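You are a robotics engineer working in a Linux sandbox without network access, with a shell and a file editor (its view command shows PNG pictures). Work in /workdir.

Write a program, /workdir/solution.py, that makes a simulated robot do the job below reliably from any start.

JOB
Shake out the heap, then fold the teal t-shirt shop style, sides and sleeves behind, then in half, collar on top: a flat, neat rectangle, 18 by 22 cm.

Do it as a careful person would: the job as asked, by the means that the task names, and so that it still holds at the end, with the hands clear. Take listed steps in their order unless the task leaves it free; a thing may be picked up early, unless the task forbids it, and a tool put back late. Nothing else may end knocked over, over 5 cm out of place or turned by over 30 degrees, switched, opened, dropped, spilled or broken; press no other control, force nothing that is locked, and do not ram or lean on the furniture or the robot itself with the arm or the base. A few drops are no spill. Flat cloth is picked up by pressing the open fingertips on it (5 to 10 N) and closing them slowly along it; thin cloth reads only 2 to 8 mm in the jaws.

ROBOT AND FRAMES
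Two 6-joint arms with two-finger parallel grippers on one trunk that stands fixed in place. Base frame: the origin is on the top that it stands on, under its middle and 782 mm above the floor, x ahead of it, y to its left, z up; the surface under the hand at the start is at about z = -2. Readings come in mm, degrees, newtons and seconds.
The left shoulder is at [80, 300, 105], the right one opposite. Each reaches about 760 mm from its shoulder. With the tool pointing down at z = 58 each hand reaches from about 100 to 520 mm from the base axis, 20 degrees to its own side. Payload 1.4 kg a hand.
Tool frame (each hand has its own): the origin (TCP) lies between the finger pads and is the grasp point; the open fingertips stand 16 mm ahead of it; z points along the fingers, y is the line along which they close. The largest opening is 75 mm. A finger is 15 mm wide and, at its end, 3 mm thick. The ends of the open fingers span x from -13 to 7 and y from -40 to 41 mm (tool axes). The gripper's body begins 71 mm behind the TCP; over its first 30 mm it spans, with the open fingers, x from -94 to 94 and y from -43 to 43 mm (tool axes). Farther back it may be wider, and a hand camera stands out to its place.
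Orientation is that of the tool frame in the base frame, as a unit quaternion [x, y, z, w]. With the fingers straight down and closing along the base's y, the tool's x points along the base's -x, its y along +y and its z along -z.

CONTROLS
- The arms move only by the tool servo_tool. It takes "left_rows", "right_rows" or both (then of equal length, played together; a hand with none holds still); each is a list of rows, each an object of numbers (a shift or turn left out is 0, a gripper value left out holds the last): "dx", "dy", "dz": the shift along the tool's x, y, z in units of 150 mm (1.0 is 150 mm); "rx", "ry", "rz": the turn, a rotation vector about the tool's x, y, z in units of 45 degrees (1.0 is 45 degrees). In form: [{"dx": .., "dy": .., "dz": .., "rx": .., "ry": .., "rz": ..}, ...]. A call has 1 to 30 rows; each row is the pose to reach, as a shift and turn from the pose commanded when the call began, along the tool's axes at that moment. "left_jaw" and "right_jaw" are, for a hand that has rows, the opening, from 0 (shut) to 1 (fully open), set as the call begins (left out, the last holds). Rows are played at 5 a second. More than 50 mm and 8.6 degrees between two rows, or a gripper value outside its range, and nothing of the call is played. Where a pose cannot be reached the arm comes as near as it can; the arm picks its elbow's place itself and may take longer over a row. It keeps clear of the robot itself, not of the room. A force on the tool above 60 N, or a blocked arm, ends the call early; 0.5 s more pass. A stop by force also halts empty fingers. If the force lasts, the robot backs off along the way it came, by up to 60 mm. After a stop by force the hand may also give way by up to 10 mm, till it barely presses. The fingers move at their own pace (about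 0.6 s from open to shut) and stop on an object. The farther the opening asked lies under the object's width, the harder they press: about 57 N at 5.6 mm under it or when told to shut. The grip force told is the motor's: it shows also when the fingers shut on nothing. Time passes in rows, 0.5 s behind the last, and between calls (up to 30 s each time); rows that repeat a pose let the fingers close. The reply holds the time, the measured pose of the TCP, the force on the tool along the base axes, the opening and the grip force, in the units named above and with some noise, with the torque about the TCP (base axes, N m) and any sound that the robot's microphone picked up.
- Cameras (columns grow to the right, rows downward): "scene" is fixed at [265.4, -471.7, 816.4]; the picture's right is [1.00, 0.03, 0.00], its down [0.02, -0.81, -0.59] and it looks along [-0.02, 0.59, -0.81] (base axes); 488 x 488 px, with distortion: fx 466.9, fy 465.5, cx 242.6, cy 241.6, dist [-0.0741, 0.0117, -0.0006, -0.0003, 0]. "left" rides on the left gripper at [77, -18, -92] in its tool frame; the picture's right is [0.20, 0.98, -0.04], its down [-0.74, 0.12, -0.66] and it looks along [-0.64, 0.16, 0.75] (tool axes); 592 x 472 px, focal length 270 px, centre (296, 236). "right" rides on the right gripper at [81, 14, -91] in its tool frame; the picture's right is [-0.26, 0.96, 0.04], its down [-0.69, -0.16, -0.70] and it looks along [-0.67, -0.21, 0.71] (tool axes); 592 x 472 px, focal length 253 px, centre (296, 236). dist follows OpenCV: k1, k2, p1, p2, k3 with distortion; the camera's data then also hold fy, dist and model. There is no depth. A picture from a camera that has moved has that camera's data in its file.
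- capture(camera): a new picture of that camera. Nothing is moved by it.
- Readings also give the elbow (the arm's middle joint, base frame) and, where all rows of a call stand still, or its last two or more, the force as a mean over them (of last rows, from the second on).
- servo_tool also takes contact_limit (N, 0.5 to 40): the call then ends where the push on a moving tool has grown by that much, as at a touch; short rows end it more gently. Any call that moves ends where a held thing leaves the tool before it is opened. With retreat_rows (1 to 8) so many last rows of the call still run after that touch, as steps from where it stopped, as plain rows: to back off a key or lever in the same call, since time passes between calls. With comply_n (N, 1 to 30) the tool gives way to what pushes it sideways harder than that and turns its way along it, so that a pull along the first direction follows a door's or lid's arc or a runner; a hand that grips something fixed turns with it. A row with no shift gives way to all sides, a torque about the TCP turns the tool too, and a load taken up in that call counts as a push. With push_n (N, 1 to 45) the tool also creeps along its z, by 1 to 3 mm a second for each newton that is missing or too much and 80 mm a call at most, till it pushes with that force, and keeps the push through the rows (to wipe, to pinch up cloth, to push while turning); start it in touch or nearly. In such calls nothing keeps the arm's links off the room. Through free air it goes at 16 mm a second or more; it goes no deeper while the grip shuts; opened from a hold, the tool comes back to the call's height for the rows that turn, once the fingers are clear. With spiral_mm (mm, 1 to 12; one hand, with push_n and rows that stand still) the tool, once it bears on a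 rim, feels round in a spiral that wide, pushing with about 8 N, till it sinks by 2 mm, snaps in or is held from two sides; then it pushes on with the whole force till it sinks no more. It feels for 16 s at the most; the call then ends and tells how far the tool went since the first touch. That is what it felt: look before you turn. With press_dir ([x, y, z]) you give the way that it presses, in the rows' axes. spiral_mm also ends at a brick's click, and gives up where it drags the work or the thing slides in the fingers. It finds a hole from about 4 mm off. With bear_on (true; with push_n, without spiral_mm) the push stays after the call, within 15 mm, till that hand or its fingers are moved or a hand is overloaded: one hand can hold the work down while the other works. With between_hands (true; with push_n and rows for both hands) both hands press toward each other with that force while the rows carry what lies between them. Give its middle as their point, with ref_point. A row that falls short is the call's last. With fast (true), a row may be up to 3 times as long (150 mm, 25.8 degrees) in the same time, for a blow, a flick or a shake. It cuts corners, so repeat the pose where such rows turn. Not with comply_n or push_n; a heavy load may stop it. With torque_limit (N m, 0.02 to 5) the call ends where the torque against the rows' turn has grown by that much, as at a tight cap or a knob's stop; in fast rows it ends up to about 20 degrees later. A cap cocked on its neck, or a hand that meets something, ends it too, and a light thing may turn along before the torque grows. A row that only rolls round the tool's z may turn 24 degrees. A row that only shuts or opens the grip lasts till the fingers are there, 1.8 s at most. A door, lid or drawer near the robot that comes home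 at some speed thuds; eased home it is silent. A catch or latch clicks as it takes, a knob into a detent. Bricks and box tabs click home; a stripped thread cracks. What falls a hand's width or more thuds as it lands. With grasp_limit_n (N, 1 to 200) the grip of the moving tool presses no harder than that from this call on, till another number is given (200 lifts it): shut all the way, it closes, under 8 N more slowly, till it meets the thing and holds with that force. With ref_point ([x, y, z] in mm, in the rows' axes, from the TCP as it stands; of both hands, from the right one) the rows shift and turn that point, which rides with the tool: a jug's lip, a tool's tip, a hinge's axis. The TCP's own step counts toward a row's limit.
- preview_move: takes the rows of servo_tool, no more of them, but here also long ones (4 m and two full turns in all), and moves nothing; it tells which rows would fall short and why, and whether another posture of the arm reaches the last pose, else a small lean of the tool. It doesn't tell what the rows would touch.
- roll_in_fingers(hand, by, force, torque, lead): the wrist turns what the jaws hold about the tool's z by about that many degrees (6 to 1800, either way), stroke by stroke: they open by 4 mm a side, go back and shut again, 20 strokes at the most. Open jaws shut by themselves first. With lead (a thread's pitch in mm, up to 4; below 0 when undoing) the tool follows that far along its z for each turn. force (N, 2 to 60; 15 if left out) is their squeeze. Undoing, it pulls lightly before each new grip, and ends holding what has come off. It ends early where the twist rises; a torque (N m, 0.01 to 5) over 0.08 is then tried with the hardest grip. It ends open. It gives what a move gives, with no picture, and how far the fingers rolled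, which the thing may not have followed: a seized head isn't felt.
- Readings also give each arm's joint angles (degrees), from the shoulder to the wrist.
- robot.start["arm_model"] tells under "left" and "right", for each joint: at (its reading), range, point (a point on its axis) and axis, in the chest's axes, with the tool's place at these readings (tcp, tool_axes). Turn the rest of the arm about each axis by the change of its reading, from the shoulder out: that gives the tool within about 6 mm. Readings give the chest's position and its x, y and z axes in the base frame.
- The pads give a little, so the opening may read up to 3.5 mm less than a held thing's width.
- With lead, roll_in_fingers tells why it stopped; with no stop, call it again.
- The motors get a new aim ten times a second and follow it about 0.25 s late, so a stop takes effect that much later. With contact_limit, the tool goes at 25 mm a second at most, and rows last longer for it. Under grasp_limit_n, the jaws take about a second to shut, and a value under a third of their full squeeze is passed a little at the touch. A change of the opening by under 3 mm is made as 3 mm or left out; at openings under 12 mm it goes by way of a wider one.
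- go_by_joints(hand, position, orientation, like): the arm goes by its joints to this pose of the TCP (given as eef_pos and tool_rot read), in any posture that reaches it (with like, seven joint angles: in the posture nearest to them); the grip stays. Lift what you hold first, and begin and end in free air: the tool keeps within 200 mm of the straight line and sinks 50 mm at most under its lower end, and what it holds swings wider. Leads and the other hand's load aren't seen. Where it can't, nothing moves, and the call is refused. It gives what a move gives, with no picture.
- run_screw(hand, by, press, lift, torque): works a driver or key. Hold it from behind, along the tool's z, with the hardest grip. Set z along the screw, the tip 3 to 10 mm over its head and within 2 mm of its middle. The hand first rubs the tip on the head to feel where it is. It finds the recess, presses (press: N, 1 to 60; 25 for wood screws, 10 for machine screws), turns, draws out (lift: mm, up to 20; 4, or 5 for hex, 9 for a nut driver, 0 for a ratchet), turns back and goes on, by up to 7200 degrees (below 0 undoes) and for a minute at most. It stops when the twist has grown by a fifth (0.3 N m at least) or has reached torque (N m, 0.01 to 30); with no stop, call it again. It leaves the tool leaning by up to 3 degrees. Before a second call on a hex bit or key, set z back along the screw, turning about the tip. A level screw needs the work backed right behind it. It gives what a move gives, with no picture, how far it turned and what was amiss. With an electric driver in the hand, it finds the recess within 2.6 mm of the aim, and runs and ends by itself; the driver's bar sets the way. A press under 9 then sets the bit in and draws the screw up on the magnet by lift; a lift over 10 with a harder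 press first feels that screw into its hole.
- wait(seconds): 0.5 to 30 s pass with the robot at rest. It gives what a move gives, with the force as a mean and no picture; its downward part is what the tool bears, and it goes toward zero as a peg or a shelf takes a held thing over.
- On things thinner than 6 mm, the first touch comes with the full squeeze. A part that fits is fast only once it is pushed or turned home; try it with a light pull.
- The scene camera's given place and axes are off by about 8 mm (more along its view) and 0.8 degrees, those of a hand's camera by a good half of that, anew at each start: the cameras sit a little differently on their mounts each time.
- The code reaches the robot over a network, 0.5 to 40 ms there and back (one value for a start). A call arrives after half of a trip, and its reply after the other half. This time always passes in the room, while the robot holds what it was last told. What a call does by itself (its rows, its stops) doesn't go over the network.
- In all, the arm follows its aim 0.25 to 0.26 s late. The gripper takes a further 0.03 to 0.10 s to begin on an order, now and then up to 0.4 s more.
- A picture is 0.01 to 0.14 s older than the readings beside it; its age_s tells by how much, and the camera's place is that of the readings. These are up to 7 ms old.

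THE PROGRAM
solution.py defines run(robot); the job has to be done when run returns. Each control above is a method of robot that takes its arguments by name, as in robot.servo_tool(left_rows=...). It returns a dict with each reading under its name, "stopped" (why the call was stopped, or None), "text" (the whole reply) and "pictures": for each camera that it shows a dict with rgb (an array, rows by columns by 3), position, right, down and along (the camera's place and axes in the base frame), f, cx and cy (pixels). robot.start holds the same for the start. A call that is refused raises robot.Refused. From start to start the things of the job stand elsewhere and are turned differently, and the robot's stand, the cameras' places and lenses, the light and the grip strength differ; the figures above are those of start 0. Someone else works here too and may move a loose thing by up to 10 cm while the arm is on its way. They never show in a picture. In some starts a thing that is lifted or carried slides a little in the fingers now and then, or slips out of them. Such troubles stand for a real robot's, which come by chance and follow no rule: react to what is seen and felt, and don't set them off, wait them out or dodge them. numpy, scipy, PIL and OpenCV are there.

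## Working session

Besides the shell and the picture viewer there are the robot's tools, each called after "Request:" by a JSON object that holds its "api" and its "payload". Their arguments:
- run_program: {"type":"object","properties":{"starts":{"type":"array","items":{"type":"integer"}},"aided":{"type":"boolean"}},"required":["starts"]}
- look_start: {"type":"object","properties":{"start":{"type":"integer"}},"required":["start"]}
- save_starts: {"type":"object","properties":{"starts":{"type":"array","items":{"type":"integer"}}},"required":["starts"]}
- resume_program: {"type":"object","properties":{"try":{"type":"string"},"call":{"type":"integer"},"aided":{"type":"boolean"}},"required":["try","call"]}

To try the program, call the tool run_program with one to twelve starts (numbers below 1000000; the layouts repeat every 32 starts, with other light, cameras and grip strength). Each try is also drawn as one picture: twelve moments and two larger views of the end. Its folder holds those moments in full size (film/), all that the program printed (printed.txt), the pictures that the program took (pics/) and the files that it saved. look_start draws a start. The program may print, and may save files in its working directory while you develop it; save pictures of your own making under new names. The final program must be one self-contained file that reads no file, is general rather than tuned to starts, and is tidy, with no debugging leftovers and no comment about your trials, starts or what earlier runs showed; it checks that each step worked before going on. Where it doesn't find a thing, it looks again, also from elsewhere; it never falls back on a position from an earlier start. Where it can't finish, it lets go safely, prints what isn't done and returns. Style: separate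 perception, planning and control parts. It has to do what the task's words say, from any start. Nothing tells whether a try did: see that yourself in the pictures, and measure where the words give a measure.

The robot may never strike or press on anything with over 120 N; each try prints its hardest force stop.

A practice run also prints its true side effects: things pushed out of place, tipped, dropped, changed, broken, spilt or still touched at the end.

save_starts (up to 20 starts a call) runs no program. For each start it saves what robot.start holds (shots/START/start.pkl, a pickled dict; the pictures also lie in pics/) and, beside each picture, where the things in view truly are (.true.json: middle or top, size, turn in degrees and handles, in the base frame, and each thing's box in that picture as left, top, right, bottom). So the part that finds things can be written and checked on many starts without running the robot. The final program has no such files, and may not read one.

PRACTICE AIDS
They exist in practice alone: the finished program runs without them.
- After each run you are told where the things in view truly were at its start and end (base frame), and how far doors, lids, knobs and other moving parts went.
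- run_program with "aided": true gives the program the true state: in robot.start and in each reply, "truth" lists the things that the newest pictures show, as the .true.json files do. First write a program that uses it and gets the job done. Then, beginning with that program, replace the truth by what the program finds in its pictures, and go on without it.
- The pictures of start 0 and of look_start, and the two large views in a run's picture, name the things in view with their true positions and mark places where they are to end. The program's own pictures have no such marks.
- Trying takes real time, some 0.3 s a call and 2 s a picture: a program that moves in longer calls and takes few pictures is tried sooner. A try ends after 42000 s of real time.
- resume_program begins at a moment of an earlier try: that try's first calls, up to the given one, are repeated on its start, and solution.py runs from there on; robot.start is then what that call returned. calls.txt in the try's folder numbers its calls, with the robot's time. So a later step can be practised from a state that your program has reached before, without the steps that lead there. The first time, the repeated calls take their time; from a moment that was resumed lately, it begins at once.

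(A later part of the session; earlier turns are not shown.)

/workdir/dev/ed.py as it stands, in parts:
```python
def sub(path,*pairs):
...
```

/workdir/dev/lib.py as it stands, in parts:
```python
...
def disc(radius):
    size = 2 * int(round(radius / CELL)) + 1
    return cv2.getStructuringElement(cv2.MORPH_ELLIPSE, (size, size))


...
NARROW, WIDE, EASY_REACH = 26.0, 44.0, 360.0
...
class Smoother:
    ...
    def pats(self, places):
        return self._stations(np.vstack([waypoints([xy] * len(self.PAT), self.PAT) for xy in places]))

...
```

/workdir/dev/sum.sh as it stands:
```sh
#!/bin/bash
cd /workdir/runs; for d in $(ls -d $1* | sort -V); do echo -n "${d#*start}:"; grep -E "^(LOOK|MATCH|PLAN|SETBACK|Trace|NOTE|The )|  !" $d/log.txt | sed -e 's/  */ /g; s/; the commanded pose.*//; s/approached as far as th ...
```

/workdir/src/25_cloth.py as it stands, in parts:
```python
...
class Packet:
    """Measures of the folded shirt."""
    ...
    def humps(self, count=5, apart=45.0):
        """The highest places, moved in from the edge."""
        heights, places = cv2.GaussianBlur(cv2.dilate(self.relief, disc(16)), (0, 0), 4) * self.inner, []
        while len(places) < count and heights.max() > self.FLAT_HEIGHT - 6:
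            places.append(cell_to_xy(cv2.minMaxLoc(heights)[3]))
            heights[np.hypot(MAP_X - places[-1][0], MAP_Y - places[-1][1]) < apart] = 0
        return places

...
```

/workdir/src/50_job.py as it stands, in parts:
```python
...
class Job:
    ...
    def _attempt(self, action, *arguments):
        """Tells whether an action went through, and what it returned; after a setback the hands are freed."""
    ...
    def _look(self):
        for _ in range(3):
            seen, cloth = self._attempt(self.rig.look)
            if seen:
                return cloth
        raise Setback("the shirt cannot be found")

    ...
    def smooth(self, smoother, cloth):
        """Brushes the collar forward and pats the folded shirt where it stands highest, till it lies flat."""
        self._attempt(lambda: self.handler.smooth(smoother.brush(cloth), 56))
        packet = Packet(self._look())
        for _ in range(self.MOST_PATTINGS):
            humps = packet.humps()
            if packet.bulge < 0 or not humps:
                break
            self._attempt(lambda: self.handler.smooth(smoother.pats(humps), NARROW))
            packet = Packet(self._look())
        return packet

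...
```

View /workdir/view/m.jpg

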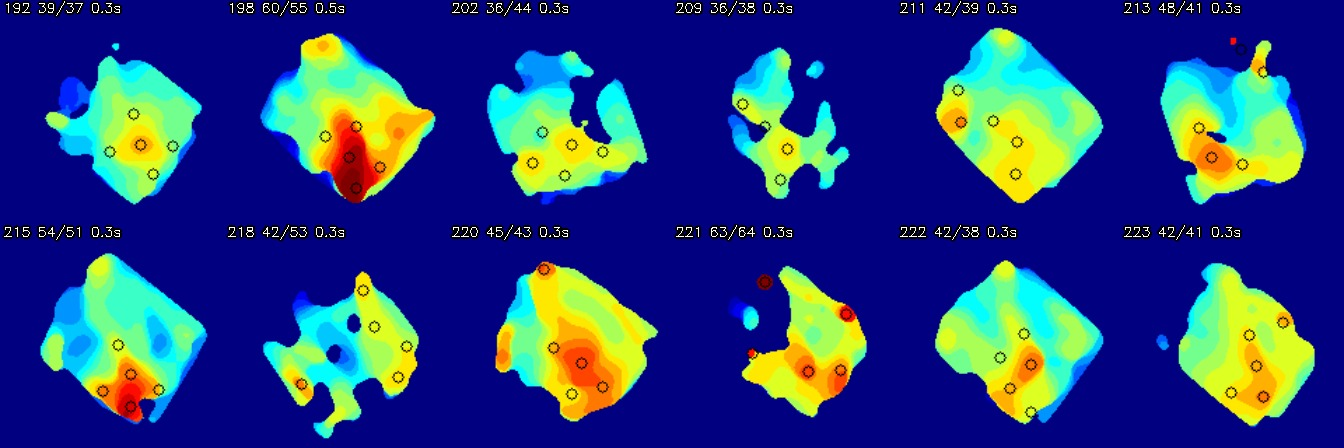

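```bash
cd /workdir/dev; cp t.py smoke3.py; cat > t.py <<'E'
import ed
ed.sub('src/25_cloth.py',('        heights, places = cv2.GaussianBlur(cv2.dilate','            places.append'),
'''        heights, places = cv2.GaussianBlur(cv2.dilate(self.relief + 1, disc(16)), (0, 0), 4) * self.inner, []
        for _ in range(count):
''')
ed.sub('src/50_job.py',('            humps = packet.humps()','        return packet'),
'''            self._attempt(lambda: self.handler.smooth(smoother.pats(packet.humps()), NARROW))
            packet = Packet(self._look())
            if packet.bulge < 0:
                break
''')
E
python3 t.py; ../build.sh dev/logjob.py; python3 smoke3.py | grep -v NOTE | paste -sd' '; sed -n '/def fold/,$p' ../src/50_job.py
```

```text
PLAN BRUSHr PLAN PAT5r PLAN BRUSHl PLAN PAT5r PLAN BRUSHr PLAN PAT5r PLAN BRUSHr PLAN PAT5r PLAN BRUSHr PLAN PAT5r PLAN BRUSHr PLAN PAT5r PLAN BRUSHr PLAN PAT5r PLAN BRUSHr PLAN PAT5r PLAN BRUSHl PLAN PAT5r PLAN BRUSHl PLAN PAT5l PLAN BRUSHr PLAN PAT5r PLAN BRUSHr PLAN PAT5r
    def fold(self, match, tolerance):
        """Folds sides and sleeves in and the shirt in half. Returns the packet, or None where a step spoilt the shape."""
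        misses = 0
        for _ in range(self.MOST_STROKES):
            stroke = Folder(self.space, match, misses).next_stroke()
            if stroke is None:
                break
            done, _ = self._attempt(self.handler.stroke, match.cloth, stroke)
            misses, cloth = 0 if done else misses + 1, self._look()
            if stroke.name == "halve" and cloth.area < 0.8 * match.cloth.area:
                return self.smooth(Smoother(self.space, match.layout), cloth)
            outcomes = [match.folded] + ([match.folded + (stroke.side,)] if stroke.name == "side" else [])
            match = min((Match(cloth, match.layout.hemward, folded) for folded in outcomes), key=Match.flaw)
            if match.flaw() > tolerance + 12:
                break
        return None

    def smooth(self, smoother, cloth):
        """Brushes the collar forward and pats the folded shirt where it stands highest, till it lies flat."""
        self._attempt(lambda: self.handler.smooth(smoother.brush(cloth), 56))
        packet = Packet(self._look())
        for _ in range(self.MOST_PATTINGS):
            self._attempt(lambda: self.handler.smooth(smoother.pats(packet.humps()), NARROW))
            packet = Packet(self._look())
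            if packet.bulge < 0:
                break
        return packet

    def do(self):
        for tolerance in self.TOLERANCES:
            packet = self.fold(self.spread(tolerance), tolerance)
            if packet and packet.is_neat(tolerance):
                print(f"The shirt is folded, {packet.width:.0f} by {packet.length:.0f} mm, with the collar on top.")
                return
        raise Setback("the shirt is not folded neatly")


def run(robot):
    rig = Rig(robot)
    try:
        rig.calibrate()
        Job(rig).do()
    except Setback as setback:
        print("The job is not done:", setback)
        with contextlib.suppress(Setback):
            Handler(rig).recover()
            rig.travel(PARKED)
```

Request:
{"api": "run_program", "payload": {"starts": [224,227,228,230,231,232,233,234,241,244,246,250], "aided": true}}

```text
start 224: the program ran to its end; ended at 429 s after 296 calls; force stops 0; side effects: none; picture: runs/044_start224/film.png
truly, at the start (base frame, mm): teal t-shirt middle [277.0, 259.0, 21.0], its own corners (two of the hem, then the upper outer ends) [[252.0, 240.0, -1.0], [235.0, 181.0, -1.0], [240.0, 177.0, 15.0], [284.0, 305.0, -1.0]], the middle of its top edge [174.0, 226.0, 2.0], 23% lying open; green napkin middle [525.0, -191.0, -2.0], its own corners [[655.0, -331.0, -2.0], [666.0, -71.0, -2.0], [404.0, -56.0, -2.0], [392.0, -316.0, -2.0]], 100% lying open; bean bowl middle [726.0, 133.0, 23.0], turned 103.0 degrees; wind-up lantern middle [793.0, -297.0, 73.0], turned 144.0 degrees; lemon half middle [746.0, -131.0, 14.0], turned 91.0 degrees
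truly, at the end (base frame, mm): teal t-shirt middle [438.0, 87.0, 11.0], its own corners (two of the hem, then the upper outer ends) [[512.0, 168.0, 7.0], [531.0, 130.0, 11.0], [421.0, 97.0, 14.0], [434.0, 55.0, 6.0]], the middle of its top edge [517.0, 165.0, 14.0], 26% lying open; green napkin middle [525.0, -191.0, -2.0], its own corners [[655.0, -331.0, -2.0], [666.0, -71.0, -2.0], [404.0, -56.0, -2.0], [392.0, -316.0, -1.0]], 100% lying open; lantern crank middle [764.0, -276.0, 184.0], turned to 0.0 degrees (shut 0.0, open 360.0); bean bowl middle [726.0, 133.0, 23.0], turned 103.0 degrees
truly, parts that move: lantern crank turns from 0 (shut) to 360 (open) degrees: 0 at the start, 0 to 0 on the way, 0 at the end; coffee mill crank turns from 0 (shut) to 360 (open) degrees: 0 at the start, 0 to 0 on the way, 0 at the end; lantern switch turns from 0 (shut) to 60 (open) degrees: 0 at the start, 0 to 0 on the way, 0 at the end; coffee mill drawer slides from 0 (shut) to 75 (open) mm: 0 at the start, 0 to 0 on the way, 0 at the end

start 227: the program ran to its end; ended at 306 s after 239 calls; force stops 0; side effects: none; picture: runs/044_start227/film.png
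truly, at the start (base frame, mm): teal t-shirt middle [401.0, 243.0, 26.0], its own corners (two of the hem, then the upper outer ends) [[421.0, 250.0, 1.0], [451.0, 286.0, 28.0], [434.0, 326.0, 0.0], [367.0, 203.0, 0.0]], the middle of its top edge [345.0, 316.0, 5.0], 20% lying open; green napkin middle [671.0, -177.0, -1.0], its own corners [[808.0, -311.0, -1.0], [807.0, -51.0, 0.0], [544.0, -48.0, -1.0], [545.0, -309.0, 0.0]], 100% lying open
truly, at the end (base frame, mm): teal t-shirt middle [410.0, 85.0, 12.0], its own corners (two of the hem, then the upper outer ends) [[462.0, 168.0, 18.0], [480.0, 148.0, 13.0], [415.0, 73.0, 7.0], [341.0, 106.0, 13.0]], the middle of its top edge [485.0, 152.0, 14.0], 23% lying open; green napkin middle [671.0, -177.0, -1.0], its own corners [[808.0, -311.0, -1.0], [807.0, -51.0, 0.0], [544.0, -48.0, -1.0], [545.0, -309.0, 0.0]], 100% lying open
truly, parts that move: lantern crank turns from 0 (shut) to 360 (open) degrees: 0 at the start, 0 to 0 on the way, 0 at the end; lantern switch turns from 0 (shut) to 60 (open) degrees: 0 at the start, 0 to 0 on the way, 0 at the end; coffee mill crank turns from 0 (shut) to 360 (open) degrees: 0 at the start, 0 to 0 on the way, 0 at the end

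start 228: the program ran to its end; ended at 611 s after 408 calls; force stops 0; side effects: none; picture: runs/044_start228/film.png
truly, at the start (base frame, mm): teal t-shirt middle [359.0, 353.0, 28.0], its own corners (two of the hem, then the upper outer ends) [[377.0, 428.0, -1.0], [373.0, 396.0, 11.0], [285.0, 428.0, -1.0], [441.0, 324.0, -1.0]], the middle of its top edge [259.0, 316.0, 2.0], 19% lying open; green napkin middle [644.0, -104.0, -2.0], its own corners [[793.0, -224.0, -2.0], [767.0, 35.0, -1.0], [505.0, 13.0, -2.0], [531.0, -246.0, -1.0]], 100% lying open; bean bowl middle [722.0, 194.0, 23.0], turned 152.0 degrees
truly, at the end (base frame, mm): teal t-shirt middle [298.0, 65.0, 4.0], its own corners (two of the hem, then the upper outer ends) [[367.0, -179.0, 13.0], [112.0, -111.0, 19.0], [135.0, 165.0, 13.0], [541.0, 119.0, 12.0]], the middle of its top edge [328.0, 271.0, -1.0], 86% lying open; green napkin middle [644.0, -104.0, -2.0], its own corners [[793.0, -224.0, -2.0], [767.0, 35.0, -1.0], [505.0, 12.0, -2.0], [531.0, -246.0, -1.0]], 100% lying open; bean bowl middle [722.0, 194.0, 23.0], turned 152.0 degrees
truly, parts that move: coffee mill crank turns from 0 (shut) to 360 (open) degrees: -0 at the start, -0 to -0 on the way, -0 at the end; coffee mill drawer slides from 0 (shut) to 75 (open) mm: 0 at the start, 0 to 0 on the way, 0 at the end; lantern crank turns from 0 (shut) to 360 (open) degrees: 0 at the start, 0 to 0 on the way, 0 at the end
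ne 1888, in _
    if _STATE.get('t', 0) > T_LIMIT[0] and not _STATE.get('stroke'): old(self); print('LOOK', _STATE['n']); raise SystemError('time')
                                                                                                            ^^^^^^^^^^^^^^^^^^^^^^^^^
SystemError: time

start 230: the program ran to its end; ended at 387 s after 286 calls; force stops 0; side effects: none; picture: runs/044_start230/film.png
truly, at the start (base frame, mm): teal t-shirt middle [214.0, 314.0, 20.0], its own corners (two of the hem, then the upper outer ends) [[226.0, 295.0, -5.0], [264.0, 343.0, -5.0], [290.0, 379.0, -4.0], [190.0, 230.0, -5.0]], the middle of its top edge [317.0, 319.0, -4.0], 24% lying open; green napkin middle [523.0, -138.0, -6.0], its own corners [[668.0, -263.0, -6.0], [651.0, -4.0, -6.0], [388.0, -17.0, -6.0], [405.0, -277.0, -6.0]], 100% lying open; bean bowl middle [649.0, 182.0, 19.0], turned 117.0 degrees; lantern switch middle [767.0, -152.0, 26.0], turned to 0.0 degrees (shut 0.0, open 60.0); lantern crank middle [802.0, -223.0, 180.0], turned to 0.0 degrees (shut 0.0, open 360.0); lemon half middle [741.0, -49.0, 10.0], turned 141.0 degrees; wind-up lantern middle [823.0, -194.0, 69.0], turned -126.0 degrees
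truly, at the end (base frame, mm): teal t-shirt middle [420.0, 104.0, 6.0], its own corners (two of the hem, then the upper outer ends) [[482.0, 193.0, 11.0], [508.0, 159.0, 10.0], [395.0, 95.0, 5.0], [350.0, 135.0, 3.0]], the middle of its top edge [508.0, 152.0, 17.0], 24% lying open; green napkin middle [523.0, -138.0, -6.0], its own corners [[668.0, -263.0, -6.0], [650.0, -3.0, -5.0], [387.0, -18.0, -6.0], [405.0, -277.0, -5.0]], 100% lying open; bean bowl middle [649.0, 182.0, 19.0], turned 117.0 degrees; lantern crank middle [802.0, -223.0, 180.0], turned to 0.0 degrees (shut 0.0, open 360.0); coffee mill crank middle [838.0, 194.0, 192.0], turned to 0.0 degrees (shut 0.0, open 360.0)
truly, parts that move: lantern switch turns from 0 (shut) to 60 (open) degrees: 0 at the start, 0 to 0 on the way, 0 at the end; lantern crank turns from 0 (shut) to 360 (open) degrees: 0 at the start, 0 to 0 on the way, 0 at the end; coffee mill crank turns from 0 (shut) to 360 (open) degrees: 0 at the start, 0 to 0 on the way, 0 at the end; coffee mill drawer slides from 0 (shut) to 75 (open) mm: 0 at the start, 0 to 0 on the way, 0 at the end

start 231: the program ran to its end; ended at 377 s after 263 calls; force stops 0; side effects: none; picture: runs/044_start231/film.png
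truly, at the start (base frame, mm): teal t-shirt middle [313.0, 367.0, 21.0], its own corners (two of the hem, then the upper outer ends) [[386.0, 407.0, 0.0], [336.0, 466.0, 0.0], [310.0, 435.0, -1.0], [386.0, 275.0, -1.0]], the middle of its top edge [200.0, 370.0, 7.0], 24% lying open; green napkin middle [588.0, -117.0, -1.0], its own corners [[736.0, -239.0, -1.0], [712.0, 21.0, -1.0], [450.0, 0.0, -1.0], [474.0, -259.0, -1.0]], 100% lying open; bean bowl middle [716.0, 269.0, 24.0], turned 49.0 degrees
truly, at the end (base frame, mm): teal t-shirt middle [389.0, 114.0, 11.0], its own corners (two of the hem, then the upper outer ends) [[421.0, 218.0, 6.0], [459.0, 189.0, 9.0], [445.0, 114.0, 8.0], [308.0, 126.0, 18.0]], the middle of its top edge [440.0, 200.0, 5.0], 24% lying open; green napkin middle [588.0, -117.0, -1.0], its own corners [[736.0, -239.0, -1.0], [712.0, 21.0, -1.0], [450.0, 0.0, -1.0], [474.0, -259.0, -1.0]], 100% lying open; bean bowl middle [716.0, 269.0, 24.0], turned 49.0 degrees; lantern crank middle [843.0, -201.0, 185.0], turned to 0.0 degrees (shut 0.0, open 360.0); coffee mill crank middle [852.0, 184.0, 197.0], turned to 0.0 degrees (shut 0.0, open 360.0)
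truly, parts that move: lantern crank turns from 0 (shut) to 360 (open) degrees: 0 at the start, 0 to 0 on the way, 0 at the end; coffee mill crank turns from 0 (shut) to 360 (open) degrees: 0 at the start, 0 to 0 on the way, 0 at the end; coffee mill drawer slides from 0 (shut) to 75 (open) mm: 0 at the start, 0 to 0 on the way, 0 at the end; lantern switch turns from 0 (shut) to 60 (open) degrees: 0 at the start, 0 to 0 on the way, 0 at the end

start 232: the program ran to its end; ended at 383 s after 268 calls; force stops 0; side effects: none; picture: runs/044_start232/film.png
truly, at the start (base frame, mm): teal t-shirt middle [385.0, 277.0, 22.0], its own corners (two of the hem, then the upper outer ends) [[495.0, 326.0, 0.0], [437.0, 364.0, 10.0], [433.0, 339.0, -1.0], [363.0, 170.0, -1.0]], the middle of its top edge [311.0, 351.0, 7.0], 23% lying open; green napkin middle [593.0, -224.0, -1.0], its own corners [[719.0, -368.0, -1.0], [737.0, -108.0, -1.0], [475.0, -86.0, -1.0], [457.0, -346.0, -1.0]], 100% lying open; lantern switch middle [796.0, -279.0, 30.0], turned to 0.0 degrees (shut 0.0, open 60.0); wind-up lantern middle [809.0, -348.0, 73.0], turned -170.0 degrees; bean bowl middle [736.0, 49.0, 24.0], turned 72.0 degrees
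truly, at the end (base frame, mm): teal t-shirt middle [421.0, 71.0, 11.0], its own corners (two of the hem, then the upper outer ends) [[514.0, 138.0, 14.0], [533.0, 107.0, 13.0], [389.0, 56.0, 5.0], [377.0, 121.0, 11.0]], the middle of its top edge [511.0, 111.0, 11.0], 26% lying open; green napkin middle [593.0, -224.0, -1.0], its own corners [[719.0, -368.0, -1.0], [737.0, -108.0, -1.0], [475.0, -87.0, -1.0], [457.0, -346.0, -1.0]], 100% lying open; lantern crank middle [773.0, -354.0, 185.0], turned to 0.0 degrees (shut 0.0, open 360.0)
truly, parts that move: lantern switch turns from 0 (shut) to 60 (open) degrees: 0 at the start, 0 to 0 on the way, 0 at the end; lantern crank turns from 0 (shut) to 360 (open) degrees: 0 at the start, 0 to 0 on the way, 0 at the end; coffee mill crank turns from 0 (shut) to 360 (open) degrees: 0 at the start, 0 to 0 on the way, 0 at the end

start 233: the program ran to its end; ended at 602 s after 396 calls; force stops 0; side effects: none; picture: runs/044_start233/film.png
truly, at the start (base frame, mm): teal t-shirt middle [332.0, 241.0, 27.0], its own corners (two of the hem, then the upper outer ends) [[389.0, 195.0, -3.0], [362.0, 229.0, -4.0], [299.0, 266.0, -4.0], [419.0, 223.0, -3.0]], the middle of its top edge [343.0, 362.0, -3.0], 20% lying open; green napkin middle [476.0, -303.0, -4.0], its own corners [[594.0, -453.0, -4.0], [625.0, -194.0, -4.0], [364.0, -160.0, -4.0], [334.0, -418.0, -4.0]], 100% lying open; lemon half middle [709.0, -255.0, 11.0], turned 47.0 degrees; bean bowl middle [682.0, 70.0, 21.0], turned 54.0 degrees; lantern switch middle [768.0, -407.0, 27.0], turned to 0.0 degrees (shut 0.0, open 60.0); wind-up lantern middle [765.0, -477.0, 70.0], turned 177.0 degrees
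truly, at the end (base frame, mm): teal t-shirt middle [414.0, 114.0, 8.0], its own corners (two of the hem, then the upper outer ends) [[442.0, 226.0, 2.0], [512.0, 172.0, 10.0], [377.0, 144.0, 4.0], [458.0, 88.0, 12.0]], the middle of its top edge [484.0, 201.0, 5.0], 27% lying open; green napkin middle [476.0, -303.0, -4.0], its own corners [[594.0, -453.0, -4.0], [625.0, -194.0, -4.0], [364.0, -160.0, -4.0], [334.0, -418.0, -4.0]], 100% lying open; lantern crank middle [730.0, -475.0, 181.0], turned to 0.0 degrees (shut 0.0, open 360.0); lemon half middle [709.0, -255.0, 11.0], turned 47.0 degrees; bean bowl middle [682.0, 70.0, 21.0], turned 54.0 degrees; coffee mill crank middle [823.0, -52.0, 194.0], turned to 0.0 degrees (shut 0.0, open 360.0)
truly, parts that move: lantern switch turns from 0 (shut) to 60 (open) degrees: 0 at the start, 0 to 0 on the way, 0 at the end; coffee mill crank turns from 0 (shut) to 360 (open) degrees: 0 at the start, 0 to 0 on the way, 0 at the end; lantern crank turns from 0 (shut) to 360 (open) degrees: 0 at the start, 0 to 0 on the way, 0 at the end; coffee mill drawer slides from 0 (shut) to 75 (open) mm: 0 at the start, 0 to 0 on the way, 0 at the end

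start 234: the program ran to its end; ended at 346 s after 231 calls; force stops 0; side effects: none; picture: runs/044_start234/film.png
truly, at the start (base frame, mm): teal t-shirt middle [325.0, 268.0, 28.0], its own corners (two of the hem, then the upper outer ends) [[389.0, 312.0, 21.0], [311.0, 338.0, 18.0], [316.0, 348.0, 0.0], [387.0, 307.0, 0.0]], the middle of its top edge [318.0, 276.0, 2.0], 19% lying open; green napkin middle [490.0, -224.0, 0.0], its own corners [[612.0, -371.0, 0.0], [637.0, -112.0, 0.0], [375.0, -83.0, 0.0], [350.0, -342.0, 0.0]], 100% lying open; lantern crank middle [676.0, -331.0, 186.0], turned to 0.0 degrees (shut 0.0, open 360.0); wind-up lantern middle [712.0, -329.0, 74.0], turned -178.0 degrees; lantern switch middle [709.0, -259.0, 31.0], turned to 0.0 degrees (shut 0.0, open 60.0); bean bowl middle [666.0, 114.0, 25.0], turned 114.0 degrees; lemon half middle [709.0, -154.0, 15.0], turned 131.0 degrees
truly, at the end (base frame, mm): teal t-shirt middle [437.0, 50.0, 12.0], its own corners (two of the hem, then the upper outer ends) [[526.0, 95.0, 4.0], [524.0, 55.0, 15.0], [445.0, 40.0, 11.0], [491.0, 21.0, 18.0]], the middle of its top edge [540.0, 77.0, 5.0], 25% lying open; lantern crank middle [676.0, -331.0, 186.0], turned to 0.0 degrees (shut 0.0, open 360.0); green napkin middle [490.0, -224.0, 0.0], its own corners [[612.0, -371.0, 0.0], [637.0, -112.0, 0.0], [375.0, -83.0, 0.0], [350.0, -342.0, 0.0]], 100% lying open; wind-up lantern middle [712.0, -329.0, 74.0], turned -178.0 degrees; lantern switch middle [709.0, -259.0, 31.0], turned to 0.0 degrees (shut 0.0, open 60.0); bean bowl middle [666.0, 114.0, 25.0], turned 114.0 degrees; lemon half middle [709.0, -154.0, 15.0], turned 131.0 degrees
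truly, parts that move: lantern crank turns from 0 (shut) to 360 (open) degrees: 0 at the start, 0 to 0 on the way, 0 at the end; lantern switch turns from 0 (shut) to 60 (open) degrees: 0 at the start, 0 to 0 on the way, 0 at the end; coffee mill crank turns from 0 (shut) to 360 (open) degrees: -0 at the start, -0 to -0 on the way, -0 at the end; coffee mill drawer slides from 0 (shut) to 75 (open) mm: 0 at the start, 0 to 0 on the way, 0 at the end

start 241: the program ran to its end; ended at 453 s after 316 calls; force stops 0; side effects: none; picture: runs/044_start241/film.png
truly, at the start (base frame, mm): teal t-shirt middle [259.0, 299.0, 20.0], its own corners (two of the hem, then the upper outer ends) [[288.0, 362.0, 9.0], [217.0, 342.0, -7.0], [157.0, 276.0, -7.0], [305.0, 383.0, -7.0]], the middle of its top edge [244.0, 206.0, 4.0], 20% lying open; green napkin middle [474.0, -249.0, -7.0], its own corners [[603.0, -390.0, -7.0], [617.0, -130.0, -7.0], [354.0, -113.0, -7.0], [340.0, -372.0, -7.0]], 100% lying open; bean bowl middle [644.0, 130.0, 18.0], turned 130.0 degrees; lantern crank middle [746.0, -423.0, 178.0], turned to 0.0 degrees (shut 0.0, open 360.0); lantern switch middle [788.0, -356.0, 24.0], turned to 0.0 degrees (shut 0.0, open 60.0); wind-up lantern middle [781.0, -426.0, 67.0], turned 174.0 degrees; near right chair middle [500.0, 264.0, -261.0], turned -2.0 degrees
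truly, at the end (base frame, mm): teal t-shirt middle [455.0, 27.0, 7.0], its own corners (two of the hem, then the upper outer ends) [[539.0, 99.0, 11.0], [550.0, 63.0, 7.0], [444.0, 61.0, 1.0], [424.0, 25.0, 0.0]], the middle of its top edge [531.0, 87.0, 7.0], 24% lying open; green napkin middle [474.0, -249.0, -8.0], its own corners [[603.0, -390.0, -7.0], [617.0, -130.0, -7.0], [354.0, -113.0, -7.0], [340.0, -372.0, -7.0]], 100% lying open; bean bowl middle [644.0, 130.0, 18.0], turned 130.0 degrees; coffee mill crank middle [773.0, 52.0, 191.0], turned to 0.0 degrees (shut 0.0, open 360.0); lantern crank middle [746.0, -423.0, 178.0], turned to 0.0 degrees (shut 0.0, open 360.0); lemon half middle [693.0, -180.0, 8.0], turned 55.0 degrees
truly, parts that move: lantern crank turns from 0 (shut) to 360 (open) degrees: 0 at the start, 0 to 0 on the way, 0 at the end; lantern switch turns from 0 (shut) to 60 (open) degrees: 0 at the start, 0 to 0 on the way, 0 at the end; coffee mill crank turns from 0 (shut) to 360 (open) degrees: 0 at the start, 0 to 0 on the way, 0 at the end; coffee mill drawer slides from 0 (shut) to 75 (open) mm: 0 at the start, 0 to 0 on the way, 0 at the end

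start 244: the program ran to its end; ended at 763 s after 530 calls; force stops 0; side effects: none; picture: runs/044_start244/film.png
truly, at the start (base frame, mm): teal t-shirt middle [268.0, 221.0, 24.0], its own corners (two of the hem, then the upper outer ends) [[260.0, 213.0, 1.0], [325.0, 221.0, 1.0], [346.0, 191.0, 1.0], [180.0, 214.0, 1.0]], the middle of its top edge [340.0, 149.0, 8.0], 25% lying open; green napkin middle [495.0, -265.0, 0.0], its own corners [[621.0, -408.0, 0.0], [639.0, -148.0, 0.0], [377.0, -127.0, 0.0], [359.0, -387.0, 0.0]], 100% lying open; lemon half middle [730.0, -199.0, 16.0], turned 102.0 degrees; wind-up lantern middle [782.0, -369.0, 75.0], turned 169.0 degrees; lantern switch middle [796.0, -300.0, 32.0], turned to 0.0 degrees (shut 0.0, open 60.0); bean bowl middle [681.0, -3.0, 25.0], turned 139.0 degrees; near right chair middle [527.0, 248.0, -253.0], turned -3.0 degrees
truly, at the end (base frame, mm): teal t-shirt middle [494.0, 39.0, 15.0], its own corners (two of the hem, then the upper outer ends) [[534.0, 122.0, 15.0], [563.0, 93.0, 18.0], [465.0, 61.0, 13.0], [562.0, 34.0, 8.0]], the middle of its top edge [490.0, 58.0, 23.0], 25% lying open; green napkin middle [495.0, -265.0, 0.0], its own corners [[621.0, -408.0, 0.0], [639.0, -148.0, 0.0], [377.0, -127.0, 0.0], [359.0, -387.0, 0.0]], 100% lying open; lantern crank middle [747.0, -362.0, 186.0], turned to 0.0 degrees (shut 0.0, open 360.0); lemon half middle [730.0, -199.0, 16.0], turned 102.0 degrees
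truly, parts that move: lantern switch turns from 0 (shut) to 60 (open) degrees: 0 at the start, 0 to 0 on the way, 0 at the end; lantern crank turns from 0 (shut) to 360 (open) degrees: 0 at the start, 0 to 0 on the way, 0 at the end; coffee mill drawer slides from 0 (shut) to 75 (open) mm: 0 at the start, 0 to 0 on the way, 0 at the end; coffee mill crank turns from 0 (shut) to 360 (open) degrees: -0 at the start, -0 to -0 on the way, -0 at the end

start 246: the program ran to its end; ended at 620 s after 439 calls; force stops 0; side effects: none; picture: runs/044_start246/film.png
truly, at the start (base frame, mm): teal t-shirt middle [315.0, 276.0, 18.0], its own corners (two of the hem, then the upper outer ends) [[227.0, 268.0, -6.0], [284.0, 268.0, 24.0], [249.0, 213.0, 23.0], [364.0, 348.0, -7.0]], the middle of its top edge [261.0, 188.0, -2.0], 21% lying open; green napkin middle [562.0, -178.0, -8.0], its own corners [[705.0, -306.0, -8.0], [692.0, -46.0, -7.0], [429.0, -56.0, -8.0], [442.0, -315.0, -7.0]], 100% lying open; bean bowl middle [637.0, 151.0, 18.0], turned 46.0 degrees; lantern switch middle [788.0, -274.0, 24.0], turned to 0.0 degrees (shut 0.0, open 60.0); wind-up lantern middle [816.0, -338.0, 67.0], turned -156.0 degrees; lemon half middle [771.0, -93.0, 8.0], turned 52.0 degrees; near right chair middle [534.0, 335.0, -261.0], turned 4.0 degrees
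truly, at the end (base frame, mm): teal t-shirt middle [333.0, 10.0, -1.0], its own corners (two of the hem, then the upper outer ends) [[357.0, 176.0, 6.0], [115.0, 89.0, -6.0], [278.0, -183.0, 15.0], [543.0, 109.0, -1.0]], the middle of its top edge [456.0, -125.0, -6.0], 79% lying open; green napkin middle [563.0, -178.0, -8.0], its own corners [[704.0, -306.0, -8.0], [693.0, -46.0, -7.0], [430.0, -54.0, -8.0], [441.0, -314.0, -7.0]], 100% lying open; bean bowl middle [650.0, 189.0, 18.0], turned 62.0 degrees; lantern crank middle [784.0, -353.0, 178.0], turned to 0.0 degrees (shut 0.0, open 360.0)
truly, parts that move: lantern switch turns from 0 (shut) to 60 (open) degrees: 0 at the start, 0 to 0 on the way, 0 at the end; lantern crank turns from 0 (shut) to 360 (open) degrees: 0 at the start, 0 to 0 on the way, 0 at the end; coffee mill crank turns from 0 (shut) to 360 (open) degrees: 0 at the start, 0 to 0 on the way, 0 at the end
ne 1888, in _
    if _STATE.get('t', 0) > T_LIMIT[0] and not _STATE.get('stroke'): old(self); print('LOOK', _STATE['n']); raise SystemError('time')
                                                                                                            ^^^^^^^^^^^^^^^^^^^^^^^^^
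SystemError: time

start 250: the program ran to its end; ended at 608 s after 415 calls; force stops 0; side effects: none; picture: runs/044_start250/film.png
truly, at the start (base frame, mm): teal t-shirt middle [376.0, 244.0, 32.0], its own corners (two of the hem, then the upper outer ends) [[283.0, 251.0, 8.0], [335.0, 210.0, 1.0], [360.0, 178.0, 1.0], [346.0, 272.0, 67.0]], the middle of its top edge [348.0, 151.0, 16.0], 18% lying open; green napkin middle [567.0, -270.0, 0.0], its own corners [[685.0, -421.0, 0.0], [717.0, -162.0, 0.0], [457.0, -126.0, 0.0], [424.0, -385.0, 0.0]], 100% lying open; lemon half middle [787.0, -214.0, 16.0], turned 110.0 degrees; lantern switch middle [799.0, -397.0, 32.0], turned to 0.0 degrees (shut 0.0, open 60.0); wind-up lantern middle [797.0, -467.0, 75.0], turned 179.0 degrees
truly, at the end (base frame, mm): teal t-shirt middle [284.0, 124.0, 20.0], its own corners (two of the hem, then the upper outer ends) [[307.0, 37.0, 1.0], [235.0, -10.0, 1.0], [268.0, -40.0, 2.0], [281.0, 83.0, 31.0]], the middle of its top edge [358.0, 88.0, 3.0], 33% lying open; green napkin middle [567.0, -270.0, 0.0], its own corners [[685.0, -421.0, 0.0], [717.0, -162.0, 0.0], [457.0, -127.0, 0.0], [424.0, -385.0, 0.0]], 100% lying open; lantern crank middle [761.0, -466.0, 186.0], turned to 0.0 degrees (shut 0.0, open 360.0)
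truly, parts that move: lantern switch turns from 0 (shut) to 60 (open) degrees: 0 at the start, 0 to 0 on the way, 0 at the end; lantern crank turns from 0 (shut) to 360 (open) degrees: 0 at the start, 0 to 0 on the way, 0 at the end; coffee mill drawer slides from 0 (shut) to 75 (open) mm: 0 at the start, 0 to 0 on the way, 0 at the end
ne 1888, in _
    if _STATE.get('t', 0) > T_LIMIT[0] and not _STATE.get('stroke'): old(self); print('LOOK', _STATE['n']); raise SystemError('time')
                                                                                                            ^^^^^^^^^^^^^^^^^^^^^^^^^
SystemError: time
```

```bash
cd /workdir && dev/sum.sh 044 | head -300
```

```text
224: #27[.25] heap #50[.43] corn<(-155) #71[f167s3 D] side>(20) #99[f107s31 D] shou<(25) #121[f22s30 D] shou<(25) #144[f16s32 D] hem>(20) #170[f63s28 D] shou<(25) #195[f12s0 D][f12] SIDE- #216[f7] SLIDE #229[f7] SIDE+ #245[f6] HALVE #261 BRUSHr #269 |NOTE packet 189x211 0.94 h45/44| PAT5r #278 |NOTE packet 193x210 0.93 h39/45| PAT5r #287 |NOTE packet 191x213 0.93 h39/36| PAT5r #296 |NOTE packet 194x215 0.92 h42/37| |The shirt is folded, 194 by 215 mm, with the collar on top.| t428.7 w3989
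227: #24[.21] heap #47[.23] end #70[.30] ends<(160) #100[.58] corn<(-155) #121[f54s72 D] hem>(55) #148[f4s0 D][f4] SIDE- #166[f6] SIDE+ #182[f12] SLIDE #196[f13] HALVE #213 BRUSHr #221 |NOTE packet 174x215 0.93 h45/40| PAT5r #230 |NOTE packet 178x214 0.92 h39/35| PAT5r #239 |NOTE packet 179x213 0.92 h36/33| |The shirt is folded, 179 by 213 mm, with the collar on top.| t305.5 w3304
228: #27[.21] heap #44[.26] end #61[.40] ends<(155) #87[f78 U] shou<(75) #109[f12 U] side<(70) #131[f9s46 D] shou<(55) #153[f9s31 D] shou<(55) #174[f6s32 D] side<(70) #194[f6s35 D] shou<(55) #216[f6s0 D][f6] SIDE- #234[f7] SIDE+ #249[f17] HALVE |the cloth is not in the fingers stroke/pinch/check_held| #265[f26] #271[.46] heap #288[.22] end #305[.26] ends<(160) #334[.53] corn<(-160) #361[f20s48 D] side<(-70) #383[f55s107 D] hem>(55) #408 |Traceback (most recent call last):| t610.8 w5565
230: #27[.25] heap |the way is not clear carry_out/pinch/press/travel/passage| #40[.25] heap |the way is not clear carry_out/pinch/press/travel/passage| #53[.25] heap #70[.30] end #87[.36] ends<(-140) #111[.51] corn<(-155) #137[f70 U] shou<(30) #161[f28s22 D] shou<(35) #184[f7s8 D][f7] SIDE+ #200[f14] SIDE- |the cloth is not in the fingers stroke/pinch/check_held| #218[f13] SIDE- #236[f7] HALVE #251 BRUSHr #259 |NOTE packet 177x225 0.92 h42/49| PAT5r #268 |NOTE packet 177x223 0.93 h51/41| PAT5r #277 |NOTE packet 178x216 0.94 h39/41| PAT5r #286 |NOTE packet 178x216 0.94 h33/37| |The shirt is folded, 178 by 216 mm, with the collar on top.| t387.1 w3949
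231: #27[.24] heap #44[.37] end #61[.38] ends<(150) #84[f174 U] corn<(-155) #104[f70 U] shou<(40) #128[f57s44 D] shou<(40) #153[f55s6 D] hem>(45) #180[f10s6 D][f10] SIDE- #199[f7] SIDE+ #217[f13] SLIDE #230[f20] HALVE #246 BRUSHr #254 |NOTE packet 172x214 0.96 h39/51| PAT5r #263 |NOTE packet 173x214 0.96 h33/50| |The shirt is folded, 173 by 214 mm, with the collar on top.| t376.9 w3809
232: #27[.23] heap #45[.40] end #64[.35] ends<(140) #88[f171 U] corn<(-155) #115[f82 U] shou<(35) #136[f36s24 D] shou<(35) #157[f48s35 D] hem>(30) #181[f11s11 D][f11] SIDE+ #197[f7] SIDE- #215[f8] HALVE #233 BRUSHr #241 |NOTE packet 173x210 0.97 h51/40| PAT5r #250 |NOTE packet 175x209 0.96 h45/36| PAT5r #259 |NOTE packet 176x211 0.96 h42/35| PAT5r #268 |NOTE packet 175x211 0.96 h39/36| |The shirt is folded, 175 by 211 mm, with the collar on top.| t382.7 w3669
233: #24[.20] heap #41[.26] end #59[.34] ends<(150) #82[f114s48 D] shou<(65) #103[f94s70 D] hem>(20) #128[f92 U] shou<(65) #151[f76s66 D] shou<(65) #172[f77s72 D] side>(20) #195[f25s0 D] shou<(65) #217[f21s4 D] shou<(65) #239[f14s0 D] shou<(65) #261[f56s0 D] side<(80) #285[f13s6 D][f13] SIDE+ #300[f12] SIDE- |the cloth is not in the fingers stroke/pinch/check_held| #321[f14] SIDE- #339[f9] SLIDE #353[f9] HALVE #370 BRUSHr #378 |NOTE packet 188x210 0.96 h45/49| PAT5r #387 |NOTE packet 192x210 0.95 h39/37| PAT5r #396 |NOTE packet 193x216 0.94 h36/35| |The shirt is folded, 193 by 216 mm, with the collar on top.| t602.2 w5406
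234: #24[.18] heap #41[.20] end #58[.44] corn<(-160) #78[.54] corn<(-155) #100[f31 U] hem>(20) #120[f28s12 D] shou<(20) #141[f27s6 D] hem>(20) #166[f6s2 D][f6] SIDE+ #181[f8] SIDE- #199[f8] HALVE #214 BRUSHr #222 |NOTE packet 176x218 0.95 h30/37| PAT5r #231 |NOTE packet 180x218 0.95 h30/33| |The shirt is folded, 180 by 218 mm, with the collar on top.| t345.6 w3510
241: #24[.19] heap #41[.31] end #59[.37] ends<(175) #85[.60] corn<(-155) #112[f103 U] side>(-65) #135[f46s53 D] shou<(15) #158[f13s37 D] hem>(20) #183[f63s50 D] shou<(15) #205[f6s12 D][f6] SLIDE #219[f7] SIDE- #235[f12] SLIDE #248[f15] SIDE+ #265[f11] HALVE #281 BRUSHr #289 |NOTE packet 173x208 0.96 h60/61| PAT5r #298 |NOTE packet 173x208 0.97 h57/45| PAT5r #307 |NOTE packet 173x209 0.97 h48/41| PAT5r #316 |NOTE packet 173x206 0.97 h48/38| |The shirt is folded, 173 by 206 mm, with the collar on top.| t452.6 w4273
244: #24[.26] heap #44[.35] end #61[.34] ends<(170) #84[.52] corn<(-155) #108[.66] corn<(-160) #131[f36s26 D] shou<(-65) #156[f19 U] side<(-70) #179[f16s70 D] shou<(20) #208[f11s61 D] hem>(20) #232[f14s13 D][f14] SIDE+ #250[f14] SIDE- #268[f12] HALVE #283 BRUSHr #291 |NOTE packet 203x217 0.92 h60/51| PAT5r #300 |NOTE packet 203x215 0.94 h48/45| PAT5r #309 |NOTE packet 203x212 0.95 h42/33| PAT5r #318 |NOTE packet 203x209 0.96 h39/31| #324[.24] heap #341[.29] end #364[.42] corn<(-155) #390[f15s10 D] shou<(20) #414[f4s0 D][f4] SLIDE #428[f4] SIDE- #446[f9] SLIDE #460[f8] SIDE+ #477[f22] HALVE #495 BRUSHr #503 |NOTE packet 182x203 0.94 h63/65| PAT5r #512 |NOTE packet 188x203 0.93 h48/50| PAT5r #521 |NOTE packet 184x205 0.94 h48/46| PAT5r #530 |NOTE packet 185x204 0.94 h48/46| |The shirt is folded, 185 by 204 mm, with the collar on top.| t763.4 w6102
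246: #27[.21] heap #50[.33] end #68[.45] corn<(-155) #91[.62] corn<(-155) #115[f51 U] side>(25) #138[.53] corn<(-155) |the way is not clear carry_out/pinch/press/move/follow| #148[.54] corn<(-155) |the way is not clear carry_out/pinch/press/move/follow| #158[.53] corn<(-155) #181[f116s0 D] side<(25) #207[f92s8 D] shou<(30) #232[f8s10 D][f8] SIDE- #253[f9] SIDE+ #270[f10] SLIDE #285[f9] HALVE #303 BRUSHr #311 |NOTE packet 178x222 0.94 h63/31| PAT5r #320 |NOTE packet 182x220 0.94 h63/29| PAT5r #329 |NOTE packet 181x221 0.95 h63/28| PAT5r #338 |NOTE packet 183x220 0.94 h63/27| #344[.22] heap #368[.27] end #386[.35] ends<(-140) #414[.35] corn<(-155) #439 |Traceback (most recent call last):| t620.0 w5524
250: #24[.19] heap #42[.40] end #59[.39] ends<(140) #81[.53] corn<(-165) #107[f57 U] hem<(-155) #135[f18s0 D] side<(-70) #159[f20s0 D] shou<(25) #181[f31s37 D] shou<(35) #203[f20s32 D] hem>(25) #228[f59s17 D] shou<(35) #250[f30s17 D] hem>(25) #273[f6s0 D][f6] SIDE+ #291[f13] SLIDE #307[f11] SIDE- #328[f10] SLIDE #342[f10] HALVE #357 BRUSHr #365 |NOTE packet 193x228 0.91 h57/38| PAT5r #374 |NOTE packet 194x227 0.92 h57/34| PAT5r #383 |NOTE packet 196x230 0.91 h63/32| PAT5r #392 |NOTE packet 195x230 0.91 h57/32| #398[.28] heap #415 |Traceback (most recent call last):| t608.4 w5218
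```

```bash
cd /workdir && wc -l src/*.py && cat src/50_job.py
```

```text
   26 src/00_head.py
  149 src/10_arm.py
  207 src/20_camera.py
  327 src/25_cloth.py
  180 src/30_motion.py
   59 src/32_grips.py
  175 src/35_places.py
  163 src/38_choice.py
  197 src/39_folds.py
  125 src/40_control.py
  154 src/45_skills.py
   95 src/50_job.py
 1857 total
# ======================================================================================================
# The job
# ======================================================================================================

class Job:
    """Spreads and folds the shirt. It is looked at after every step, and spread anew where a fold went wrong."""

    MOST_MOVES, MOST_STROKES, MOST_PATTINGS = 45, 14, 3
    # For each attempt: by how many mm the shirt may be out of shape.
    TOLERANCES = (16, 18, 22, 28, 40)

    def __init__(self, rig):
        self.rig, self.space, self.handler = rig, rig.space, Handler(rig)

    def _attempt(self, action, *arguments):
        """Tells whether an action went through, and what it returned; after a setback the hands are freed."""
        try:
            return True, action(*arguments)
        except Setback as setback:
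            print("Setback:", setback)
            self.handler.recover()
            return False, None

    def _look(self):
        for _ in range(3):
            seen, cloth = self._attempt(self.rig.look)
            if seen:
                return cloth
        raise Setback("the shirt cannot be found")

    def spread(self, tolerance):
        """Shakes the shirt out and lays it down till it lies flat and face down where it can be folded."""
        history, last_held, failures = [], (), 0
        for count in range(self.MOST_MOVES):
            spreader = Spreader(self.space, self._look(), history, last_held)
            match = spreader.match
            if (match.is_spread(tolerance + max(count - 8, 0)) and folding_cost(spreader.ground, (), match.layout) < 4
                    and Folder(self.space, match).next_stroke()):
                return match
            moves = list(itertools.islice(spreader.moves(), max(failures, 1)))
            if not moves:
                raise Setback("the shirt lies out of reach")
            done, held = self._attempt(self.handler.carry_out, match.cloth, moves[-1])
            failures = 0 if done else failures + 1
            if done:
                history, last_held = history + [moves[-1].name], held
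        raise Setback("the shirt could not be spread flat")

    def fold(self, match, tolerance):
        """Folds sides and sleeves in and the shirt in half. Returns the packet, or None where a step spoilt the shape."""
        misses = 0
        for _ in range(self.MOST_STROKES):
            stroke = Folder(self.space, match, misses).next_stroke()
            if stroke is None:
                break
            done, _ = self._attempt(self.handler.stroke, match.cloth, stroke)
            misses, cloth = 0 if done else misses + 1, self._look()
            if stroke.name == "halve" and cloth.area < 0.8 * match.cloth.area:
                return self.smooth(Smoother(self.space, match.layout), cloth)
            outcomes = [match.folded] + ([match.folded + (stroke.side,)] if stroke.name == "side" else [])
            match = min((Match(cloth, match.layout.hemward, folded) for folded in outcomes), key=Match.flaw)
            if match.flaw() > tolerance + 12:
                break
        return None

    def smooth(self, smoother, cloth):
        """Brushes the collar forward and pats the folded shirt where it stands highest, till it lies flat."""
        self._attempt(lambda: self.handler.smooth(smoother.brush(cloth), 56))
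        packet = Packet(self._look())
        for _ in range(self.MOST_PATTINGS):
            self._attempt(lambda: self.handler.smooth(smoother.pats(packet.humps()), NARROW))
            packet = Packet(self._look())
            if packet.bulge < 0:
                break
        return packet

    def do(self):
        for tolerance in self.TOLERANCES:
            packet = self.fold(self.spread(tolerance), tolerance)
            if packet and packet.is_neat(tolerance):
                print(f"The shirt is folded, {packet.width:.0f} by {packet.length:.0f} mm, with the collar on top.")
                return
        raise Setback("the shirt is not folded neatly")


def run(robot):
    rig = Rig(robot)
    try:
        rig.calibrate()
        Job(rig).do()
    except Setback as setback:
        print("The job is not done:", setback)
        with contextlib.suppress(Setback):
            Handler(rig).recover()
            rig.travel(PARKED)
```

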